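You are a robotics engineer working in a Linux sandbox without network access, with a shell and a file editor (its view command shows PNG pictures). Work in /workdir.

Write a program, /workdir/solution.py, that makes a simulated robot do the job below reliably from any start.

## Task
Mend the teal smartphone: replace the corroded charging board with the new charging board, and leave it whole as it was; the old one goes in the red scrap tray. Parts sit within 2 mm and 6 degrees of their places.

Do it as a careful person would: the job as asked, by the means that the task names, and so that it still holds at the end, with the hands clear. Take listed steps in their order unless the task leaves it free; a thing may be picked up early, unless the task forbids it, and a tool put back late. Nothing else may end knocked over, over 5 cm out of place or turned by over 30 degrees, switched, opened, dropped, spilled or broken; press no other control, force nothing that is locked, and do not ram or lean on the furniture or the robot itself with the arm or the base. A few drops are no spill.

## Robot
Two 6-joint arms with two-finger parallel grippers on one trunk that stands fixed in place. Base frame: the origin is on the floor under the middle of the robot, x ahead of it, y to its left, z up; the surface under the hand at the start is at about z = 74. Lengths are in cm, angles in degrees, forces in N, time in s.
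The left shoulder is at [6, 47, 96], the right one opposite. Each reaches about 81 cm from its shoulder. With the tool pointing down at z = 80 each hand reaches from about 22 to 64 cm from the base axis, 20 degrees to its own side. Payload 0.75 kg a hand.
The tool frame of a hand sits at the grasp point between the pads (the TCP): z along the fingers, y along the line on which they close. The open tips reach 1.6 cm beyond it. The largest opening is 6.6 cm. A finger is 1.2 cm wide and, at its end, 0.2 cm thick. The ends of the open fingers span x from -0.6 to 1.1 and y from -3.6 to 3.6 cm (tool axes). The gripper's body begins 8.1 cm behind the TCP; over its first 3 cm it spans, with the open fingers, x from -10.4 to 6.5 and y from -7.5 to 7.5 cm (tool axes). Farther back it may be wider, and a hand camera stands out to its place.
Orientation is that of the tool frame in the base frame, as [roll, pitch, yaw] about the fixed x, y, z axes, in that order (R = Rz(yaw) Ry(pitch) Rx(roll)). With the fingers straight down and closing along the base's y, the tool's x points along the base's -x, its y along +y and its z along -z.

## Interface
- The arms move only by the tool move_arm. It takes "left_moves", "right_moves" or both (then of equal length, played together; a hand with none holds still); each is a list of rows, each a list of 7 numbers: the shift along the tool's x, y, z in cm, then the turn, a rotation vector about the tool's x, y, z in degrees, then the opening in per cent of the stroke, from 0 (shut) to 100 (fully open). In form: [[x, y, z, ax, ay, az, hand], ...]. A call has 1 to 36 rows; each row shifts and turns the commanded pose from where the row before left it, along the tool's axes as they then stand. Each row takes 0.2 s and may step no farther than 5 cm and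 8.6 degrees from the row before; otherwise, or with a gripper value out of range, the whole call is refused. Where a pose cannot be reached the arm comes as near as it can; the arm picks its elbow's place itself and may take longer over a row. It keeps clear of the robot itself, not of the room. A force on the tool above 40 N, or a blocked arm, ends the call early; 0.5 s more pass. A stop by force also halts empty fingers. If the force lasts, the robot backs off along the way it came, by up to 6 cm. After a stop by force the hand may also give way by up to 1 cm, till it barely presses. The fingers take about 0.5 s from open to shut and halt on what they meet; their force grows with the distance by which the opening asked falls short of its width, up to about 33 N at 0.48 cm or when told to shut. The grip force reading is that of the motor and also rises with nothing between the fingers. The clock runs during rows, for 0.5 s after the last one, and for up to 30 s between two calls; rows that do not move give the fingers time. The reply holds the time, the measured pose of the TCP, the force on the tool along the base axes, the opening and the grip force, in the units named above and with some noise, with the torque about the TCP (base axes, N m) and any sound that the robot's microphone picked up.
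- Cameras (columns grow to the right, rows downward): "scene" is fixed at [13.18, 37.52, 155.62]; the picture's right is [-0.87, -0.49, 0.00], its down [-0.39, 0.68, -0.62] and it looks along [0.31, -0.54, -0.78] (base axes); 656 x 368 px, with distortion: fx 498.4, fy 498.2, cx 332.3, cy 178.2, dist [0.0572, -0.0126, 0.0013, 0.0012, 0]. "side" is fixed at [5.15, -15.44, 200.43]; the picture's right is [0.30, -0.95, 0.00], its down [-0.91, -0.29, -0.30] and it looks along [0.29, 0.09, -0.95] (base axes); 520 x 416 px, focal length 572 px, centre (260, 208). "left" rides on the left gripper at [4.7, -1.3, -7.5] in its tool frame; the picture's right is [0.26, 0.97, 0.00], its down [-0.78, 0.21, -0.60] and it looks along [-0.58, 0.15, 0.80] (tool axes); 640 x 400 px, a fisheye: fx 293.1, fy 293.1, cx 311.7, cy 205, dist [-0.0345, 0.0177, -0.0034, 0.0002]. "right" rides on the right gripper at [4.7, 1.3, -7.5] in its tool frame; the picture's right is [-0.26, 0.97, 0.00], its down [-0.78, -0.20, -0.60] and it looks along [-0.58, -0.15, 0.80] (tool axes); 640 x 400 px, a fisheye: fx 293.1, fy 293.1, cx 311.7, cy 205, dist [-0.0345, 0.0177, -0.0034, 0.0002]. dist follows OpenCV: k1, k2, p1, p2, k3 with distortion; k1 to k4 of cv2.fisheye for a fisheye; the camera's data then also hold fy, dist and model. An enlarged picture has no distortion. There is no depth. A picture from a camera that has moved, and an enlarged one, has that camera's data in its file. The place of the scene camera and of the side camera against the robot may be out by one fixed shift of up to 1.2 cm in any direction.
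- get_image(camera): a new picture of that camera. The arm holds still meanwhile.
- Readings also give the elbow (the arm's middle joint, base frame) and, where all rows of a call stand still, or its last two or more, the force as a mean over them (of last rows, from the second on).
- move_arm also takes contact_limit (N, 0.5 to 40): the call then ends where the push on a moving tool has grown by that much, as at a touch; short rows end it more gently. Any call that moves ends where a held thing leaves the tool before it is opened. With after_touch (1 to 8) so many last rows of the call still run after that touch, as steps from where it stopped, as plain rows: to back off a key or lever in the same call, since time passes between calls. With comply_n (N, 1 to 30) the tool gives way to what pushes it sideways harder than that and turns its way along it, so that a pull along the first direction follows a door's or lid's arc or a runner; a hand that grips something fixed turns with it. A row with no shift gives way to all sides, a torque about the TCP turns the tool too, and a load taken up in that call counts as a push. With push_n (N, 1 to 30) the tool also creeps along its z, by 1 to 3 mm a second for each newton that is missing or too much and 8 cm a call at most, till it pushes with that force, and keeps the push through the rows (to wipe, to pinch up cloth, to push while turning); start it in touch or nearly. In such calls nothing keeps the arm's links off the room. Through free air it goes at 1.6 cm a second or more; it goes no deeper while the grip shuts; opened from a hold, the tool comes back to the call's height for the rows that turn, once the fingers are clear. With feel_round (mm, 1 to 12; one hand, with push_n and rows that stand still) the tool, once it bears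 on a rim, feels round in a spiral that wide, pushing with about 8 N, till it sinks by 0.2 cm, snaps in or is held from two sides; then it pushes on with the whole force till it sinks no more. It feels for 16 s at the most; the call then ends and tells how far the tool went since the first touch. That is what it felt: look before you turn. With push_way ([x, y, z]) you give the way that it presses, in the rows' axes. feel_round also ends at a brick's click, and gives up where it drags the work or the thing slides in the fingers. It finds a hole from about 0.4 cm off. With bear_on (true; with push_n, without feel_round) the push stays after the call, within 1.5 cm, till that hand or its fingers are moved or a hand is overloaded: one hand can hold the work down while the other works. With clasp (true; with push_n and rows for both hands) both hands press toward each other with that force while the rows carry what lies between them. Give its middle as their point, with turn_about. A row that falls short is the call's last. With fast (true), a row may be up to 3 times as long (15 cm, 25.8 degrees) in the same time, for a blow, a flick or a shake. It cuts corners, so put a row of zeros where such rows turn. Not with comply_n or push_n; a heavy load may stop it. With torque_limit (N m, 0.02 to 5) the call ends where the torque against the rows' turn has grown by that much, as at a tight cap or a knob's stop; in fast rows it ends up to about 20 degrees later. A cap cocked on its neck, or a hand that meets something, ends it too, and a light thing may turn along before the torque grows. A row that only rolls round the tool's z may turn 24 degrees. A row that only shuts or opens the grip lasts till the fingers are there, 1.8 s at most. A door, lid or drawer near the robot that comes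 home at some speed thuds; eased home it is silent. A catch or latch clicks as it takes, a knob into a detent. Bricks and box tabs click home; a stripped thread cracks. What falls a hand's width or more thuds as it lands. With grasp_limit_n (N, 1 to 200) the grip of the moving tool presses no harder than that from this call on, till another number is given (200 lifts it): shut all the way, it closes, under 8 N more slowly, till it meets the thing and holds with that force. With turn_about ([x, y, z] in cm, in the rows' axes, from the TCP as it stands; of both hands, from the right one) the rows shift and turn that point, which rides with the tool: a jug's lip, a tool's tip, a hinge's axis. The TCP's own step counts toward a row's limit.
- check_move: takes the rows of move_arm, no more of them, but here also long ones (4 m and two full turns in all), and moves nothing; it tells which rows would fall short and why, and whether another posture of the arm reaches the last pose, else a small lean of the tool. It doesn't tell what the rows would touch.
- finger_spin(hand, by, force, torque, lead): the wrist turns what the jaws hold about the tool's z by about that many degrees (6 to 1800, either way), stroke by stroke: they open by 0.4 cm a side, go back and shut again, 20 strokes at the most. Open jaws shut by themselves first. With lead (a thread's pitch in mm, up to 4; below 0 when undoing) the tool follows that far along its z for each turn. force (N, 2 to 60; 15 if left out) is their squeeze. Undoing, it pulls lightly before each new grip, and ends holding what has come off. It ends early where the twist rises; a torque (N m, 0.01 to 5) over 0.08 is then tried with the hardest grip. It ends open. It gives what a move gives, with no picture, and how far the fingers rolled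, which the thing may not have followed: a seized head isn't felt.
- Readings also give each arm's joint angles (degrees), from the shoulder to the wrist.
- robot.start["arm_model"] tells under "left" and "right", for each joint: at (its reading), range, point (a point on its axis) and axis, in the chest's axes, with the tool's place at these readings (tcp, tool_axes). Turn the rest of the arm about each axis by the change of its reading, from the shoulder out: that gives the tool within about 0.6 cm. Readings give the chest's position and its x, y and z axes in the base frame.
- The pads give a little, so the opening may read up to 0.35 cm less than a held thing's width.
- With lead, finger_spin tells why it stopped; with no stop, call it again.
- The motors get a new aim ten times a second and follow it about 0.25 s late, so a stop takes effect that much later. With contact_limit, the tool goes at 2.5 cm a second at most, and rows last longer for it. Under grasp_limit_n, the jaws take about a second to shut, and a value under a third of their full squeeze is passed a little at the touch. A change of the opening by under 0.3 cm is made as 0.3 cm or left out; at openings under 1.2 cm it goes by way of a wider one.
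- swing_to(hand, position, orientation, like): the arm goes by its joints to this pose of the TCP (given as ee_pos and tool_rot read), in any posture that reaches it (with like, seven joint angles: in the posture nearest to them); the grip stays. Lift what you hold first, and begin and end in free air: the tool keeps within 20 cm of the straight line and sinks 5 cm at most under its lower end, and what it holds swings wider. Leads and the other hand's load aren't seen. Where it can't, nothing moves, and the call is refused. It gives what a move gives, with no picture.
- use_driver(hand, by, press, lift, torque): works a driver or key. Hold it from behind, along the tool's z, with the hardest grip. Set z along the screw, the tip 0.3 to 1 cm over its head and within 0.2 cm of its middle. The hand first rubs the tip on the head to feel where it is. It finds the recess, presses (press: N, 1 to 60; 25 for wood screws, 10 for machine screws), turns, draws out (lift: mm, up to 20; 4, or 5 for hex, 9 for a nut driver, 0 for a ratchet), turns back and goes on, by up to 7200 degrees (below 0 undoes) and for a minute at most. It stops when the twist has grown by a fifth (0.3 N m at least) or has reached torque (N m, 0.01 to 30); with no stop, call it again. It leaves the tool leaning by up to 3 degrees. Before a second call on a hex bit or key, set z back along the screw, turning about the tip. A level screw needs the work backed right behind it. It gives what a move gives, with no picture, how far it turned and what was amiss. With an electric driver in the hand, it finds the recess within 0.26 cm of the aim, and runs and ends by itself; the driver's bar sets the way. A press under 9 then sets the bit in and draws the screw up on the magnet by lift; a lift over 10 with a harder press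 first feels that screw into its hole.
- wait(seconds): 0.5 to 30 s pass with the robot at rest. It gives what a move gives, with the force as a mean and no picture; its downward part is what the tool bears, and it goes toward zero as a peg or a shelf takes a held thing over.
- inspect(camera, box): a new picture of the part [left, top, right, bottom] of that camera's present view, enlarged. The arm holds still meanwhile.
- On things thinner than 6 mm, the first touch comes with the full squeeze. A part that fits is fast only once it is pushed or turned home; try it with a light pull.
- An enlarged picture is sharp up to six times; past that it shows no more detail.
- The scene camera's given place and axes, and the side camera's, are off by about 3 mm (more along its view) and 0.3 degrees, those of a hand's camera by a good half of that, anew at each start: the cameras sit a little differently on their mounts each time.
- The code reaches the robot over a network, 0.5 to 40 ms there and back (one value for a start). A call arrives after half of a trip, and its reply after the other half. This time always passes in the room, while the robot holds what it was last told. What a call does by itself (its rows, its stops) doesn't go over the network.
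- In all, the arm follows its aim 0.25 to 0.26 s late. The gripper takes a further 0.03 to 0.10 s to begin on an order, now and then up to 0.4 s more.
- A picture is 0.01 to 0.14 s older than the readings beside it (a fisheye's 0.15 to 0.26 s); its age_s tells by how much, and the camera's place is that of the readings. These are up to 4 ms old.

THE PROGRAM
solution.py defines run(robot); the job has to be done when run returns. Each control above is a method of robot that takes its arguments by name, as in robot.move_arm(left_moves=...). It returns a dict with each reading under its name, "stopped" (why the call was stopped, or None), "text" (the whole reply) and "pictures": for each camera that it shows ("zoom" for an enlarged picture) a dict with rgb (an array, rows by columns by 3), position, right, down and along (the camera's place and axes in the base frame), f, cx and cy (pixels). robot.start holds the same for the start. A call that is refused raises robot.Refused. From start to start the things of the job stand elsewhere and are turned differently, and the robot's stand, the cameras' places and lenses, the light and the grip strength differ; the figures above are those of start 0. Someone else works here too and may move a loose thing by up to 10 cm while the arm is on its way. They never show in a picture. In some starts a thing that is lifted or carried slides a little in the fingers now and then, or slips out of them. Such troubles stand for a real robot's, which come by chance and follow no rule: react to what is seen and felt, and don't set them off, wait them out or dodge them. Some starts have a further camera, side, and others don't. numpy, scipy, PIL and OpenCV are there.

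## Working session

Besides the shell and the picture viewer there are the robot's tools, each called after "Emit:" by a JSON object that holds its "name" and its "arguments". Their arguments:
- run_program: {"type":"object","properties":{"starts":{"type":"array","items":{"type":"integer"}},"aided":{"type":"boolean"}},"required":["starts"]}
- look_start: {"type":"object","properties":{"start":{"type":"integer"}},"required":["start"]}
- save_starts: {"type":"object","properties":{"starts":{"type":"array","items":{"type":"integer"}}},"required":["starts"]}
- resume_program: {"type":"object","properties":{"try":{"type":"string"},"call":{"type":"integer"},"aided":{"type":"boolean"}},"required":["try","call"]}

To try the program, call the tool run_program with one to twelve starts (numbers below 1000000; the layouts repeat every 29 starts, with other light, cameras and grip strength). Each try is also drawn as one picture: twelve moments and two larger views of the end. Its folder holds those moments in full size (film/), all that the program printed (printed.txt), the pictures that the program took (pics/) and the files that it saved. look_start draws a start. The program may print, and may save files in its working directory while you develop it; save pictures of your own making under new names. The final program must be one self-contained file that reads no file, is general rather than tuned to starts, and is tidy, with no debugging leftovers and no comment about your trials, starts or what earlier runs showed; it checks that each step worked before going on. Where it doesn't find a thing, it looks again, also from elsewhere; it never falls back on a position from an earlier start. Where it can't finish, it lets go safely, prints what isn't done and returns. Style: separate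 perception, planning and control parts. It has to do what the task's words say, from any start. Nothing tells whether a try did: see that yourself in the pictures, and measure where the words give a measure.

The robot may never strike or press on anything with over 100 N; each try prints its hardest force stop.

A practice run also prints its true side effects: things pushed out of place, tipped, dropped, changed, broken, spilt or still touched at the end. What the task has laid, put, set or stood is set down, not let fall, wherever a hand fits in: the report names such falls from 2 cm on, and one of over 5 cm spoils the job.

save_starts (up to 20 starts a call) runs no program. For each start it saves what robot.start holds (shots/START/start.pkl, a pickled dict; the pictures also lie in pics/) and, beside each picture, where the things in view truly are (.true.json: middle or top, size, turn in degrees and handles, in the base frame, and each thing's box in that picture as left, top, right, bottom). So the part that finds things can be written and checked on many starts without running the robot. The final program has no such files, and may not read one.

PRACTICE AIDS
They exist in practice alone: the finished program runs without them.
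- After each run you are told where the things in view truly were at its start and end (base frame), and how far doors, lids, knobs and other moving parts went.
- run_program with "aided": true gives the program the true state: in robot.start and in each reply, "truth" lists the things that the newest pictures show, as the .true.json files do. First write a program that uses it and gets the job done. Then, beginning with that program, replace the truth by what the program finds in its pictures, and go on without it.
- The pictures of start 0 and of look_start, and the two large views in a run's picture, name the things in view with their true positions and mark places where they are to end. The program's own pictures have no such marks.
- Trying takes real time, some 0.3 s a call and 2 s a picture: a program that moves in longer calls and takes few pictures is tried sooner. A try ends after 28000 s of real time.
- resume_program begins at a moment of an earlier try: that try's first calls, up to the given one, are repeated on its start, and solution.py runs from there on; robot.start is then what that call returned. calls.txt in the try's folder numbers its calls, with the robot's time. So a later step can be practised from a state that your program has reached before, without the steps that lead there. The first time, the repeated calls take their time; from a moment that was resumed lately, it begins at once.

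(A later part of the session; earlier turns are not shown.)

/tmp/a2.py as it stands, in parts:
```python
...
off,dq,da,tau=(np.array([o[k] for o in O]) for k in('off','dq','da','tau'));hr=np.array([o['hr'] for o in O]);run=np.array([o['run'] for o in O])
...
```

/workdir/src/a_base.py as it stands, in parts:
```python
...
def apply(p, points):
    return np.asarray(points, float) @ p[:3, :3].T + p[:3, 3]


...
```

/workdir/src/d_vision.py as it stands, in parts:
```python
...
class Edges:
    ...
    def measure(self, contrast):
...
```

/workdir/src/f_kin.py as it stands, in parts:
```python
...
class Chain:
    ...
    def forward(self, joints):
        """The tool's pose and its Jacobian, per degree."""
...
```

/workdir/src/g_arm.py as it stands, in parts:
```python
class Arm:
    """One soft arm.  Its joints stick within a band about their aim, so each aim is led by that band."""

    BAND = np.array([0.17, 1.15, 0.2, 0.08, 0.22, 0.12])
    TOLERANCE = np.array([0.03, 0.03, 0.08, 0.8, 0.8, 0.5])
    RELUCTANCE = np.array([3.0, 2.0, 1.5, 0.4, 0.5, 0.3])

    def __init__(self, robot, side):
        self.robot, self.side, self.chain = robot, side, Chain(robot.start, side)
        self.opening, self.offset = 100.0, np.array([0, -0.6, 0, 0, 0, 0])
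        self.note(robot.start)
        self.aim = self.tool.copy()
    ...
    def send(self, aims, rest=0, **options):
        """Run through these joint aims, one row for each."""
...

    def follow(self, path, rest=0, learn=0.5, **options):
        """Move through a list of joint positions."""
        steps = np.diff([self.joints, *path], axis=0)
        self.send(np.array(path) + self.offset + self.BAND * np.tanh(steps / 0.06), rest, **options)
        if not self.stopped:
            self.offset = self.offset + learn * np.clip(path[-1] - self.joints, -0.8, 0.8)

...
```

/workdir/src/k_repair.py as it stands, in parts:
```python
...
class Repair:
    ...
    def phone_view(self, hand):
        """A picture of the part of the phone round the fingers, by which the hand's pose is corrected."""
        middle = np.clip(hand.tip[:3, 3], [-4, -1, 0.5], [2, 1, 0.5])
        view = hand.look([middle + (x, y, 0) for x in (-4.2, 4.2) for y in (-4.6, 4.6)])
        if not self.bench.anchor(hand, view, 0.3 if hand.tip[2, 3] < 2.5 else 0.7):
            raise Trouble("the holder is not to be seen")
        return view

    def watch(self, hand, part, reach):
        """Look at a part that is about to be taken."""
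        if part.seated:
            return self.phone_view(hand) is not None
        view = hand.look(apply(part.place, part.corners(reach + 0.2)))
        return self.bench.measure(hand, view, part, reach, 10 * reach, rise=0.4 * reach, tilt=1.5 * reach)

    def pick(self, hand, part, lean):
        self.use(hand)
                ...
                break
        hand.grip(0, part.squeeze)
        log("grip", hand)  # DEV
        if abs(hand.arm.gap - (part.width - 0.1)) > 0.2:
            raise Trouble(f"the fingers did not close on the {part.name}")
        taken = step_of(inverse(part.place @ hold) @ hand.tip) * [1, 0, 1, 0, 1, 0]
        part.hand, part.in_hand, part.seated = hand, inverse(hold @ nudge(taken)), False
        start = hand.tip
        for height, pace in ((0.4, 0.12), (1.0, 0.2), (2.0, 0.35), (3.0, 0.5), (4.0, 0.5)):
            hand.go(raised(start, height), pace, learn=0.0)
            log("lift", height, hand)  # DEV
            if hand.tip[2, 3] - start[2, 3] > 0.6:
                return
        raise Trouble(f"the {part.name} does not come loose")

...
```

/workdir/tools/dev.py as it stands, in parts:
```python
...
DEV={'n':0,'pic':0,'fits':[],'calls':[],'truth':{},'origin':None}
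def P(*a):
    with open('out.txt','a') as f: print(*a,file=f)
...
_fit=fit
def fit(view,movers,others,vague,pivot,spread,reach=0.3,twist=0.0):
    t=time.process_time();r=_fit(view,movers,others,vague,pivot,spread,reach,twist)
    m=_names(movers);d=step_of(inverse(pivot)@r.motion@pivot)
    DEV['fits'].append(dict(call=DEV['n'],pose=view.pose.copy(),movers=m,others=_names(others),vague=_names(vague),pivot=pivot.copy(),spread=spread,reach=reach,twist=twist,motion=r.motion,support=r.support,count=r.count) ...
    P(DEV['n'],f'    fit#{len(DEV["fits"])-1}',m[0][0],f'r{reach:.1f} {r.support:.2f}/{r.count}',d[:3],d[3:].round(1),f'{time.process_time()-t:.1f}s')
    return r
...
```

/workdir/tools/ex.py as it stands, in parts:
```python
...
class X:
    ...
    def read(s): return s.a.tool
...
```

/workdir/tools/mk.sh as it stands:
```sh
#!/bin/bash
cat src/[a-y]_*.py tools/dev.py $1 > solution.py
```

```bash
cd /workdir && sed -i '/^import matplotlib/,$d' /tmp/a2.py && cat >> /tmp/a2.py <<'EOF'
rows=np.array([o['rows'] for o in O])
for j in range(6):
  for s in(1,-1):
    m=(s*dq[:,j]>0.15)&(s*da[:,j]>0)&(abs(off[:,j])<3)
    print(j,s,[(lo,int((m&(hr>=lo)&(hr<lo+6)).sum()),np.percentile(off[m&(hr>=lo)&(hr<lo+6),j],[25,50,75]).round(2).tolist()) for lo in(26,32,38,44,50) if (m&(hr>=lo)&(hr<lo+6)).sum()>1])
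m=(dq[:,1]<-0.02)&(da[:,1]<0)&(hr>49)
print(np.c_[hr[m],rows[m],dq[m,1],da[m,1],off[m,1],tau[m,1]].round(2)[np.argsort(dq[m,1])].tolist())
EOF
python3 /tmp/a2.py | grep -v runs/
```

```text
0 1 [(32, 4, [0.07, 0.15, 0.26]), (38, 11, [0.16, 0.26, 0.5]), (44, 9, [0.1, 0.27, 0.33]), (50, 35, [0.08, 0.11, 0.18])]
0 -1 [(26, 3, [0.09, 0.39, 0.43]), (32, 5, [-0.19, -0.07, -0.0]), (38, 4, [-0.15, -0.09, -0.0]), (44, 3, [-0.22, -0.21, -0.13]), (50, 37, [-0.2, -0.15, -0.08])]
1 1 [(32, 10, [0.65, 0.76, 0.84]), (38, 16, [0.44, 0.53, 0.74]), (44, 12, [0.51, 0.59, 0.68]), (50, 57, [0.28, 0.43, 0.56])]
1 -1 [(26, 3, [-1.68, -1.6, -1.3]), (32, 7, [-1.52, -1.47, -1.17]), (38, 13, [-1.78, -1.68, -1.48]), (44, 16, [-1.85, -1.74, -1.65]), (50, 42, [-2.21, -2.13, -1.9])]
2 1 [(26, 3, [0.4, 0.85, 0.95]), (32, 5, [0.47, 0.76, 1.06]), (38, 18, [0.65, 0.9, 1.0]), (44, 15, [0.35, 0.51, 0.58]), (50, 42, [0.29, 0.41, 0.59])]
2 -1 [(32, 4, [-0.49, -0.42, -0.37]), (44, 6, [-0.16, -0.06, 0.11]), (50, 60, [-0.17, 0.09, 0.3])]
3 1 [(32, 5, [1.05, 1.1, 1.29]), (38, 10, [0.79, 0.87, 1.03]), (44, 4, [1.17, 1.31, 1.47]), (50, 41, [0.61, 0.7, 0.8])]
3 -1 [(32, 6, [0.49, 0.61, 0.95]), (38, 6, [0.85, 0.88, 1.04]), (44, 12, [0.65, 0.73, 0.96]), (50, 43, [0.42, 0.52, 0.62])]
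4 1 [(32, 4, [0.36, 0.48, 0.59]), (38, 7, [0.09, 0.36, 0.44]), (44, 14, [0.01, 0.17, 0.25]), (50, 76, [-0.14, 0.03, 0.23])]
4 -1 [(26, 2, [-0.29, -0.19, -0.1]), (32, 12, [-0.47, -0.2, -0.02]), (38, 22, [-0.63, -0.49, -0.33]), (44, 21, [-0.49, -0.25, -0.11]), (50, 72, [-0.5, -0.33, -0.21])]
5 1 [(32, 5, [-0.73, -0.6, -0.38]), (38, 10, [-0.35, -0.23, -0.03]), (44, 15, [-0.3, -0.22, -0.1]), (50, 47, [-0.24, -0.09, 0.0])]
5 -1 [(26, 3, [0.24, 0.68, 0.83]), (32, 7, [-1.09, -0.81, -0.66]), (38, 5, [-0.72, -0.59, -0.49]), (44, 4, [-0.45, -0.3, -0.18]), (50, 46, [-0.42, -0.33, -0.17])]
[[50.74, 7.0, -15.33, -1.5, -1.9, -0.42], [50.86, 7.0, -12.02, -1.15, -1.81, -0.71], [51.3, 8.0, -10.96, -1.03, -1.91, -0.8], [54.01, 1.0, -2.89, -3.13, -2.24, 4.33], [53.77, 1.0, -1.88, -1.59, -1.9, 4.62], [53.59, 2.0, -1.82, -0.9, -1.87, 2.93], [50.88, 5.0, -1.63, -0.4, -2.19, 4.34], [50.86, 1.0, -1.53, -1.52, -2.18, 4.76], [53.71, 5.0, -1.41, -0.39, -2.4, 4.62], [53.28, 4.0, -1.39, -0.08, -0.33, -3.48], [53.24, 4.0, -1.21, -0.42, -2.14, 3.55], [53.7, 1.0, -1.11, -1.02, -2.18, 2.95], [53.21, 4.0, -1.1, -0.12, -0.92, -2.9], [53.74, 5.0, -1.09, -0.37, -2.26, 5.12], [53.16, 1.0, -1.02, -1.1, -2.21, 5.07], [52.98, 2.0, -0.8, -0.55, -2.19, 4.12], [53.88, 1.0, -0.72, -0.44, -2.0, 3.43], [53.06, 1.0, -0.68, -0.2, -1.92, 0.99], [53.81, 1.0, -0.66, -0.44, -2.13, 3.86], [52.6, 2.0, -0.64, -0.62, -2.4, 4.62], [53.01, 5.0, -0.57, -0.15, -2.14, 3.94], [52.98, 1.0, -0.51, -0.2, -1.94, -1.34], [50.9, 4.0, -0.46, -0.13, -1.82, -0.28], [53.81, 1.0, -0.36, -0.42, -2.19, 4.91], [51.27, 2.0, -0.35, -0.2, -1.86, -0.4], [52.48, 4.0, -0.33, -0.18, -2.14, 4.14], [52.47, 4.0, -0.31, -0.11, -1.81, 2.52], [53.86, 1.0, -0.31, -0.45, -2.28, 5.97], [53.82, 1.0, -0.3, -0.45, -2.35, 4.68], [53.89, 4.0, -0.27, -0.08, -1.29, 2.21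], [53.78, 1.0, -0.26, -0.46, -2.2, 4.63], [53.87, 1.0, -0.26, -0.46, -2.13, 5.68], [53.76, 1.0, -0.23, -0.47, -2.01, 3.26], [53.13, 1.0, -0.23, -0.2, -2.21, 0.62], [53.78, 4.0, -0.22, -0.14, -1.69, -1.42], [53.7, 4.0, -0.21, -0.13, -2.12, 3.02], [53.84, 2.0, -0.2, -0.26, -2.3, 3.92], [53.87, 2.0, -0.19, -0.14, -2.21, 2.66], [53.76, 1.0, -0.18, -0.48, -1.77, 2.73], [52.92, 1.0, -0.17, -0.2, -1.97, 4.23], [53.04, 4.0, -0.16, -0.1, -2.05, -0.67], [52.91, 1.0, -0.15, -0.2, -2.38, 2.95], [52.92, 1.0, -0.14, -0.2, -2.04, 1.01], [53.82, 1.0, -0.13, -0.49, -1.08, 3.56], [52.94, 1.0, -0.1, -0.0, -0.34, -0.44], [53.68, 4.0, -0.1, -0.07, -1.88, 2.32], [53.17, 1.0, -0.08, -0.2, -1.68, -1.6], [53.47, 2.0, -0.08, -0.01, -0.6, -1.67], [52.93, 1.0, -0.08, -0.0, -0.23, 2.8], [52.95, 1.0, -0.07, -0.0, -0.48, 1.99], [53.69, 1.0, -0.07, -1.09, -1.64, -1.66], [53.87, 1.0, -0.07, -0.48, -1.49, 2.55], [52.77, 1.0, -0.07, -0.0, -0.25, 1.57], [52.94, 1.0, -0.07, -0.2, -2.17, 0.99], [51.15, 2.0, -0.06, -0.04, -1.58, -0.41], [52.93, 1.0, -0.06, -0.0, -0.52, 0.79], [52.94, 1.0, -0.06, -0.0, -0.43, 1.01], [53.68, 1.0, -0.06, -1.15, -0.44, -2.05], [52.87, 1.0, -0.06, -0.0, -0.34, 2.09], [53.72, 1.0, -0.06, -0.0, -0.44, 1.37], [52.93, 1.0, -0.06, -0.0, -0.19, -0.03], [53.14, 2.0, -0.06, -0.02, -1.29, 2.53], [52.88, 1.0, -0.05, -0.0, -0.36, 0.74], [53.2, 1.0, -0.05, -0.2, -0.72, 0.35], [52.95, 1.0, -0.05, -0.0, -0.37, 2.25], [53.75, 1.0, -0.05, -0.01, -0.45, -2.26], [52.98, 1.0, -0.05, -0.0, -0.51, -2.06], [53.62, 1.0, -0.05, -0.0, -0.45, 1.92], [53.73, 1.0, -0.05, -0.61, -0.45, -2.58], [52.95, 1.0, -0.04, -0.0, -0.47, 1.07], [52.93, 1.0, -0.04, -0.0, -0.45, 1.38], [52.98, 1.0, -0.04, -0.0, -0.51, 1.29], [53.25, 1.0, -0.04, -0.0, -0.31, 2.73], [52.97, 1.0, -0.04, -0.0, -0.34, -0.62], [52.95, 1.0, -0.04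, -0.0, -0.48, 2.39], [52.91, 1.0, -0.04, -0.0, -0.39, 0.4], [53.04, 1.0, -0.04, -0.2, -2.25, 2.66], [52.93, 1.0, -0.04, -0.0, -0.28, 1.42], [52.94, 1.0, -0.04, -0.2, -2.34, 2.79], [53.83, 1.0, -0.04, -0.71, -0.46, -2.82], [52.93, 1.0, -0.03, -0.0, -0.44, 0.23], [52.94, 1.0, -0.03, -0.0, -0.47, -1.11], [53.87, 1.0, -0.03, -0.47, -1.93, 4.6], [53.05, 1.0, -0.03, -0.2, -2.09, 1.37], [51.26, 2.0, -0.03, -0.05, -1.68, -0.42], [53.02, 1.0, -0.03, -0.0, -0.28, 2.83], [52.98, 1.0, -0.03, -0.0, -0.24, -1.71], [52.9, 1.0, -0.03, -0.0, -0.4, -1.24], [52.88, 1.0, -0.03, -0.0, -0.36, -0.29], [53.22, 1.0, -0.03, -0.2, -0.35, 0.97], [53.16, 1.0, -0.03, -0.2, -2.04, 1.41], [52.94, 1.0, -0.02, -0.0, -0.47, -0.26], [52.62, 1.0, -0.02, -0.0, -0.23, 1.8], [52.91, 1.0, -0.02, -0.0, -0.53, -1.2], [52.93, 1.0, -0.02, -0.0, -0.43, -0.26]]
```

```bash
cd /workdir && python3 - <<'EOF'
import re
p='src/g_arm.py';s=open(p).read()
s=s.replace('''        steps = np.diff([self.joints, *path], axis=0)
        self.send(np.array(path) + self.offset + self.BAND * np.tanh(steps / 0.06), rest, **options)
''','''        ways = np.tanh(np.diff([self.joints, *path], axis=0) / 0.06)
        self.send([joints + self.lead(joints, way) for joints, way in zip(path, ways)], rest, **options)
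''')
s=s.replace('''    def follow(self, path''','''    def lead(self, joints, way):
        """How far the aims must lie beyond the joints to move them a given way; that grows with the arm's reach."""
        reach = np.linalg.norm((apply(self.chain.forward(joints)[0], self.chain.wrist) - self.chain.shoulder)[:2])
        return self.offset + self.SAG * (reach - 44) + (self.BAND + self.WIDENING * (reach - 44)) * way

    def follow(self, path''')
s=s.replace("BAND = np.array([0.17, 1.15, 0.2, 0.08, 0.22, 0.12])","BAND, WIDENING = np.array([0.17, 1.19, 0.3, 0.08, 0.24, 0.12]), np.array([0, 0.012, -0.011, 0, 0, 0])\n    SAG = np.array([0, -0.025, 0, 0, 0, 0])")
open(p,'w').write(s)
p='src/k_repair.py';s=open(p).read()
s=s.replace('''        if part.seated:
            return self.phone_view(hand) is not None
''','''        if part.seated:
            view = self.phone_view(hand)
            if not part.presses:
                self.bench.measure(hand, view, part, 0.4 * reach, 5 * reach, rise=0.1 * reach, tilt=1.5 * reach)
            return True
''')
s=s.replace("for height, pace in ((0.4, 0.12), (1.0, 0.2),","for height, pace in ((0.45, 0.15), (1.0, 0.2),")
open(p,'w').write(s)
p='tools/dev.py';s=open(p).read()
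s=s.replace("    P(DEV['n'],f'    fit#","    if r.support<0.7 or DEV.get('v'): P(DEV['n'],f'    fit#")
s=s.replace("def fit(view,movers","def fit(view,movers").replace("if r.support<0.7 or DEV.get('v'):","if reach<0.75 and m[0][0]!='HOLDER' or reach<0.75 and r.support<0.7:")
open(p,'w').write(s)
EOF
tools/mk.sh && cat dev.json
```

```text
{}
```

Emit:
{"name": "run_program", "arguments": {"starts": [1,2,4,5], "aided": true}}

```text
start 1: the program ran to its end; ended at 122 s after 92 calls; force stops 0; side effects: sp board old is still touched; picture: runs/021_start1/film.png
truly, at the start (base frame, cm): new charging board middle [38.0, 18.0, 75.3], turned -90.0 degrees; smartphone frame middle [43.8, 5.5, 76.0], turned -90.0 degrees; teal back cover middle [43.8, 5.5, 76.3], turned -90.0 degrees; scrap top [48.5, 19.5, 74.4], turned -90.0 degrees; red scrap tray middle [48.5, 19.5, 75.1], turned -90.0 degrees; display module middle [40.5, -21.2, 75.3], turned -90.0 degrees; smartphone leaflet middle [71.0, 5.8, 87.3], turned -89.0 degrees; earpiece capsule middle [40.5, -27.3, 75.3], turned -90.0 degrees; round loudspeaker middle [51.0, -21.2, 75.4], turned -90.0 degrees
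truly, at the end (base frame, cm): new charging board middle [38.0, 18.0, 75.3], turned -90.0 degrees; white battery middle [42.9, 5.6, 76.0], turned -90.0 degrees; square loudspeaker middle [38.8, 7.1, 76.2], turned -90.0 degrees; smartphone frame middle [43.8, 5.5, 76.0], turned -90.0 degrees; amber link cable middle [42.9, 4.7, 75.9], turned -90.0 degrees; teal back cover middle [29.2, 5.6, 74.5], turned 0.0 degrees; corroded charging board middle [38.8, 5.5, 75.9], turned -90.0 degrees; scrap top [48.5, 19.5, 74.4], turned -90.0 degrees; red scrap tray middle [48.5, 19.5, 75.1], turned -90.0 degrees; rubber keypad middle [40.5, -38.0, 75.4], turned -90.0 degrees; white torch lamp middle [40.5, -32.0, 75.4], turned -90.0 degrees; earpiece capsule middle [40.5, -27.3, 75.3], turned -90.0 degrees; display module middle [40.5, -21.2, 75.3], turned -90.0 degrees; front housing middle [53.0, -38.0, 75.6], turned -90.0 degrees; grey chassis middle [53.0, -29.0, 75.7], turned -90.0 degrees; round loudspeaker middle [51.0, -21.2, 75.4], turned -90.0 degrees
FAILED Trouble('the holder is not to be seen')

start 2: the program ran to its end; ended at 28 s after 18 calls; force stops 0; side effects: none; picture: runs/021_start2/film.png
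truly, at the start (base frame, cm): new charging board middle [38.0, 13.0, 75.3], turned -90.0 degrees; smartphone frame middle [43.8, 0.5, 76.0], turned -90.0 degrees; teal back cover middle [43.8, 0.5, 76.3], turned -90.0 degrees; scrap top [48.5, 14.5, 74.4], turned -90.0 degrees; display module middle [40.5, -26.2, 75.3], turned -90.0 degrees; red scrap tray middle [48.5, 14.5, 75.1], turned -90.0 degrees; earpiece capsule middle [40.5, -32.3, 75.3], turned -90.0 degrees; round loudspeaker middle [51.0, -26.2, 75.4], turned -90.0 degrees; white torch lamp middle [40.5, -37.0, 75.4], turned -90.0 degrees; grey chassis middle [53.0, -34.0, 75.7], turned -90.0 degrees; rubber keypad middle [40.5, -43.0, 75.4], turned -90.0 degrees; smartphone leaflet middle [72.2, -1.3, 87.3], turned -91.0 degrees
truly, at the end (base frame, cm): new charging board middle [38.0, 13.0, 75.3], turned -90.0 degrees; smartphone frame middle [43.8, 0.5, 76.0], turned -90.0 degrees; teal back cover middle [43.8, 0.5, 76.3], turned -90.0 degrees; scrap top [48.5, 14.5, 74.4], turned -90.0 degrees; red scrap tray middle [48.5, 14.5, 75.1], turned -90.0 degrees; display module middle [40.5, -26.2, 75.3], turned -90.0 degrees; round loudspeaker middle [51.0, -26.2, 75.4], turned -90.0 degrees; earpiece capsule middle [40.5, -32.3, 75.3], turned -90.0 degrees; smartphone leaflet middle [72.2, -1.3, 87.3], turned -91.0 degrees; white torch lamp middle [40.5, -37.0, 75.4], turned -90.0 degrees; grey chassis middle [53.0, -34.0, 75.7], turned -90.0 degrees
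FAILED Trouble('the scrap tray is not to be seen')

start 4: the program ran to its end; ended at 121 s after 94 calls; force stops 0; side effects: sp board old is still touched; picture: runs/021_start4/film.png
truly, at the start (base frame, cm): new charging board middle [38.0, 8.0, 75.3], turned -90.0 degrees; smartphone frame middle [43.8, -4.5, 76.0], turned -90.0 degrees; teal back cover middle [43.8, -4.5, 76.3], turned -90.0 degrees; scrap top [30.1, 4.9, 74.4], turned 100.0 degrees; display module middle [40.5, -31.2, 75.3], turned -90.0 degrees; round loudspeaker middle [51.0, -31.2, 75.4], turned -90.0 degrees; earpiece capsule middle [40.5, -37.3, 75.3], turned -90.0 degrees; red scrap tray middle [30.1, 4.9, 75.1], turned 100.0 degrees; white torch lamp middle [40.5, -42.0, 75.4], turned -90.0 degrees; grey chassis middle [53.0, -39.0, 75.7], turned -90.0 degrees; smartphone leaflet middle [70.7, -6.4, 87.3], turned -85.0 degrees; rubber keypad middle [40.5, -48.0, 75.4], turned -90.0 degrees; front housing middle [53.0, -48.0, 75.6], turned -90.0 degrees
truly, at the end (base frame, cm): new charging board middle [38.0, 8.0, 75.3], turned -90.0 degrees; white battery middle [42.9, -4.6, 76.0], turned -90.0 degrees; square loudspeaker middle [38.8, -3.0, 76.2], turned -90.0 degrees; charging coil middle [25.5, -21.0, 74.3], turned -89.0 degrees; smartphone frame middle [43.8, -4.5, 76.0], turned -90.0 degrees; amber link cable middle [42.8, -5.3, 75.9], turned -90.0 degrees; connector guard middle [33.8, -30.7, 74.2], turned -90.0 degrees; teal back cover middle [29.0, -10.4, 74.5], turned 0.0 degrees; corroded charging board middle [38.8, -4.5, 75.9], turned -90.0 degrees; scrap top [30.1, 4.9, 74.4], turned 100.0 degrees; red scrap tray middle [30.1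, 4.9, 75.1], turned 100.0 degrees; display module middle [40.5, -31.2, 75.3], turned -90.0 degrees; round loudspeaker middle [51.0, -31.2, 75.4], turned -90.0 degrees; smartphone leaflet middle [70.7, -6.4, 87.3], turned -85.0 degrees; earpiece capsule middle [40.5, -37.3, 75.3], turned -90.0 degrees; grey chassis middle [53.0, -39.0, 75.7], turned -90.0 degrees
FAILED Trouble('the holder is not to be seen')

start 5: the program ran to its end; ended at 102 s after 78 calls; force stops 0; side effects: none; picture: runs/021_start5/film.png
truly, at the start (base frame, cm): new charging board middle [43.0, 8.0, 75.3], turned -90.0 degrees; smartphone frame middle [48.8, -4.5, 76.0], turned -90.0 degrees; teal back cover middle [48.8, -4.5, 76.3], turned -90.0 degrees; scrap top [53.5, 9.5, 74.4], turned -90.0 degrees; red scrap tray middle [53.5, 9.5, 75.1], turned -90.0 degrees; display module middle [45.5, -31.2, 75.3], turned -90.0 degrees; earpiece capsule middle [45.5, -37.3, 75.3], turned -90.0 degrees; round loudspeaker middle [56.0, -31.2, 75.4], turned -90.0 degrees; white torch lamp middle [45.5, -42.0, 75.4], turned -90.0 degrees
truly, at the end (base frame, cm): new charging board middle [43.0, 8.0, 75.3], turned -90.0 degrees; white battery middle [47.9, -4.6, 76.0], turned -90.0 degrees; square loudspeaker middle [43.8, -3.0, 76.2], turned -90.0 degrees; charging coil middle [34.4, 3.6, 74.3], turned -90.0 degrees; smartphone frame middle [48.8, -4.5, 76.0], turned -90.0 degrees; amber link cable middle [47.8, -5.3, 75.9], turned -90.0 degrees; connector guard middle [29.7, 1.3, 74.2], turned -89.0 degrees; teal back cover middle [31.9, -4.3, 74.5], turned -89.0 degrees; corroded charging board middle [43.8, -4.5, 75.9], turned -90.0 degrees; scrap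 top [53.5, 9.5, 74.4], turned -90.0 degrees; red scrap tray middle [53.5, 9.5, 75.1], turned -90.0 degrees; display module middle [45.5, -31.2, 75.3], turned -90.0 degrees; earpiece capsule middle [45.5, -37.3, 75.3], turned -90.0 degrees; round loudspeaker middle [56.0, -31.2, 75.4], turned -90.0 degrees; smartphone leaflet middle [73.9, -4.7, 87.3], turned -88.0 degrees
FAILED Trouble('the connector guard is not where it was put')
```

```bash
cd /workdir; for s in 1 2 4 5; do echo "#### $s"; grep -v "^ *File\|~~~\|^    " runs/021_start$s/out.txt | cut -c1-170 | tail -22; done
```

```text
#### 1
68 pick connector guard 0.0 [ 0.06 -0.06 -0.09] | l tip [-5.06 -0.49  0.97] F [-7. 10.  2.] gap 2.26 off [0.2 0.2]
69 grip | l tip [-4.99 -0.49  0.98] F [-4.  5.  2.] gap 1.58 off [0.2 0.2]
70   !! ['heard: pop'] None
70 lift 0.45 | l tip [-5.05 -0.38  1.32] F [ 2. -2. -7.] gap 1.58 off [-2.2 -0. ]
71 lift 1.0 | l tip [-5.1  -0.32  1.86] F [-1.  2. -9.] gap 1.58 off [-2.2 -0.1]
76 set connector guard | l tip [-11.47  15.26  -1.25] F [-0. -1. 12.] gap 1.58 off [1.  0.3]
80     fit#54 GUARD r0.7 1.00/40 [-0.01 -0.07  0.  ] [-0.  0. -0.] 0.0s
80 lies connector guard [-11.47  15.13  -1.22] -0.0 0.0
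   T new [-5.8 12.5 -0.1] y-90 t0 z-0.3 | frame [0.  0.  0.6] y-90 t0 z0.0 | cover [-14.6   0.1  -0.9] y0 t0 z-1.4 | tray [ 4.7 14.  -0.3] y-90 t0 z-1.4 | battery [-0.9  
===== 4 take out the loudspeaker call 80 real 157 cpu 26
83     fit#55 HOLDER r0.7 0.54/637 [-0.01 -0.03 -0.  ] [ 0.  -0.3  0.1] 0.2s
83     fit#57 SPEAKER r0.4 0.77/48 [0.   0.01 0.01] [ 0.  -0.2  0. ] 0.0s
86     fit#58 HOLDER r0.3 0.62/558 [-0.  0. -0.] [ 0. -0. -0.] 0.2s
86     fit#59 SPEAKER r0.1 0.58/31 [ 0.02  0.   -0.02] [ 0.  0. -0.] 0.0s
86 pick loudspeaker 0.75 [-0.01 -0.08 -0.77] | l tip [-4.97  1.49  1.56] F [ 1. -1. -3.] gap 2.18 off [-1.5  0.3]
88     fit#61 SPEAKER r0.1 0.09/11 [ 0.1   0.02 -0.13] [-0. -0.  0.] 0.0s
88 pick loudspeaker 0.75 [ 0.08 -0.04 -0.86] | l tip [-5.06  1.53  1.64] F [-1.  0. -3.] gap 2.18 off [-1.3  0.5]
92     fit#62 HOLDER r0.3 0.49/176 [ 0.07  0.01 -0.26] [-0.9 -0.3  0.2] 0.2s
FAILED Traceback (most recent call last):
<run_path>.Trouble: the holder is not to be seen

   T new [-5.8 12.5 -0.1] y-90 t0 z-0.3 | frame [0.  0.  0.6] y-90 t0 z0.0 | cover [-14.6   0.1  -0.9] y0 t0 z-1.4 | tray [ 4.7 14.  -0.3] y-90 t0 z-1.4 | battery [-0.9  
#### 2
===== 0 look over the bench call 0 real 0 cpu 1
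3     fit#8 -1 r0.3 0.96/456 [-0.05 -0.01  0.19] [-0.1  0.1 -0. ] 0.0s
4 survey scrap tray 0.54 [ 5.32 13.89  0.26] yaw -89.4
6 search scrap tray 0.0 None
8 search scrap tray 0.36 [ 0.23 13.07  0.12] yaw 178.9
10 search scrap tray 0.14 [ 0.18 12.83  0.15] yaw 1.6
12 search scrap tray 0.15 [4.91 8.9  0.03] yaw 89.9
14 search scrap tray 0.0 [ 7.41 17.03  0.06] yaw 174.6
16 search scrap tray 0.0 None
18 search scrap tray 0.11 [ 0.21 11.82  0.09] yaw 3.9
FAILED Traceback (most recent call last):
<run_path>.Trouble: the scrap tray is not to be seen

   T frame [0.  0.  0.6] y-90 t0 z0.0 | cover [0.  0.  0.9] y-90 t0 z0.5 | tray [ 4.7 14.  -0.3] y-90 t0 z-1.4
#### 4
70 lift 0.45 | r tip [-4.97 -0.65  1.33] F [ 4.  3. -8.] gap 1.57 off [-2.2  0.5]
71 lift 1.0 | r tip [-4.96 -0.61  1.96] F [ 9. 11. -8.] gap 1.57 off [-2.1  0.4]
76 set connector guard | r tip [-10.25 -26.12  -1.29] F [-6. -3. 15.] gap 1.57 off [ 1.4 -0. ]
80     fit#55 GUARD r0.7 1.00/40 [-0.15  0.1  -0.06] [0.1 0.  0. ] 0.0s
80 lies connector guard [-10.4  -25.91  -1.21] 0.08 0.0
   T new [-5.8 12.5 -0.1] y-90 t0 z-0.3 | frame [0.  0.  0.6] y-90 t0 z0.0 | cover [-14.8  -5.9  -0.9] y0 t0 z-1.4 | tray [-13.7   9.4  -0.3] y100 t0 z-1.4 | battery [-0.
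===== 4 take out the loudspeaker call 80 real 163 cpu 26
83     fit#56 HOLDER r0.7 0.60/809 [ 0.14 -0.09 -0.03] [-0.3  0.2 -0.4] 0.2s
83     fit#57 SPEAKER r0.4 0.86/43 [-0.    0.01  0.01] [-0.  -0.1  0.3] 0.0s
86     fit#58 HOLDER r0.3 0.60/732 [-0.05 -0.03  0.09] [0.6 0.2 0.3] 0.2s
86     fit#59 SPEAKER r0.1 0.68/25 [ 0.02 -0.   -0.03] [-0.  0.  0.] 0.0s
86 pick loudspeaker 0.75 [-0.07 -0.04 -0.76] | r tip [-4.91  1.52  1.53] F [ -8. -11.   4.] gap 2.17 off [0.2 0.8]
88     fit#61 SPEAKER r0.1 0.00/0 [0. 0. 0.] [-0.  0.  0.] 0.0s
88 pick loudspeaker 0.75 [ 0.03  0.1  -0.81] | r tip [-5.01  1.67  1.58] F [13. 16. -4.] gap 2.17 off [-1.9  0.9]
90     fit#62 HOLDER r0.3 0.60/169 [-0.15 -0.01 -0.08] [-0.2 -0.7 -0.4] 0.2s
90     fit#63 SPEAKER r0.1 0.00/12 [ 0.66 -0.17 -0.84] [-0. -0. -0.] 0.0s
90 pick loudspeaker 0.0 [ 0.13  0.16 -0.15] | r tip [-5.11  1.72  0.93] F [2. 4. 7.] gap 2.17 off [0.6 0.2]
94     fit#64 HOLDER r0.3 0.16/131 [ 0.83 -0.19 -0.8 ] [-0.1  0.1 -0.6] 0.3s
FAILED Traceback (most recent call last):
<run_path>.Trouble: the holder is not to be seen

   T new [-5.8 12.5 -0.1] y-90 t0 z-0.3 | frame [0.  0.  0.6] y-90 t0 z0.0 | cover [-14.8  -5.9  -0.9] y0 t0 z-1.4 | tray [-13.7   9.4  -0.3] y100 t0 z-1.4 | battery [-0.
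#### 5
39 grip | r tip [-0.8  -0.1   0.73] F [-6. -8.  4.] gap 4.96 off [0.1 0.4]
40 lift 0.45 | r tip [-0.85 -0.17  1.01] F [  0.  -0. -10.] gap 4.96 off [-2.8  0.9]
41 lift 1.0 | r tip [-0.87 -0.22  1.63] F [ 4.  4. -8.] gap 4.96 off [-2.6  0.6]
46 set charging coil | r tip [-14.49   7.97  -1.06] F [ -7. -12.  12.] gap 4.96 off [0.9 0.4]
50     fit#48 COIL r0.7 0.78/320 [ 0.03  0.01 -0.05] [-0.6  0.9 -0.2] 0.1s
50 lies charging coil [-14.45   7.99  -0.95] -0.23 0.75
   T new [-5.8 12.5 -0.1] y-90 t0 z-0.3 | frame [0.  0.  0.6] y-90 t0 z0.0 | cover [-16.9   0.2  -0.9] y-89 t0 z-1.4 | tray [ 4.7 14.  -0.3] y-90 t0 z-1.4 | old [-5.   0.
===== 3 take out the connector guard call 50 real 114 cpu 24
58 pick connector guard 0.73 [ 0.14  0.01 -0.65] | r tip [-4.99 -0.41  1.53] F [ 2.  3. -4.] gap 2.26 off [-1.3  0.2]
60 pick connector guard 0.73 [ 0.15  0.03 -0.69] | r tip [-4.97 -0.4   1.57] F [ 2.  4. -5.] gap 2.26 off [-1.2 -0. ]
62 pick connector guard 0.0 [ 0.11  0.11 -0.11] | r tip [-4.89 -0.44  0.99] F [ -9. -11.   5.] gap 2.26 off [0.3 0.6]
66 pick connector guard 0.0 [ 0.16  0.02 -0.04] | r tip [-4.98 -0.39  0.92] F [ -8. -10.   2.] gap 2.26 off [0.  0.4]
67 grip | r tip [-5.03 -0.51  0.9 ] F [-13. -13.   3.] gap 1.6 off [-0.   0.6]
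68   !! ['heard: pop'] None
68 lift 0.45 | r tip [-5.06 -0.57  1.3 ] F [ 3.  2. -9.] gap 1.6 off [-2.2  0.2]
69 lift 1.0 | r tip [-5.04 -0.57  1.83] F [-1. -1. -8.] gap 1.6 off [-2.3  0.3]
74 set connector guard | r tip [-19.2    5.77  -1.2 ] F [ 3.  4. 11.] gap 1.6 off [0.7 0.9]
78     fit#54 GUARD r0.7 0.00/0 [0. 0. 0.] [-0. -0.  0.] 0.0s
FAILED Traceback (most recent call last):
<run_path>.Trouble: the connector guard is not where it was put

   T new [-5.8 12.5 -0.1] y-90 t0 z-0.3 | frame [0.  0.  0.6] y-90 t0 z0.0 | cover [-16.9   0.2  -0.9] y-89 t0 z-1.4 | tray [ 4.7 14.  -0.3] y-90 t0 z-1.4 | old [-5.   0.
```

```bash
cd /workdir && python3 tools/pv.py 021_start1 f55 f58 f60 f62 && cp view/a.png view/b.png && python3 tools/pv.py 021_start2 4 6 8 10 12 14
```

```text
(no output)
```

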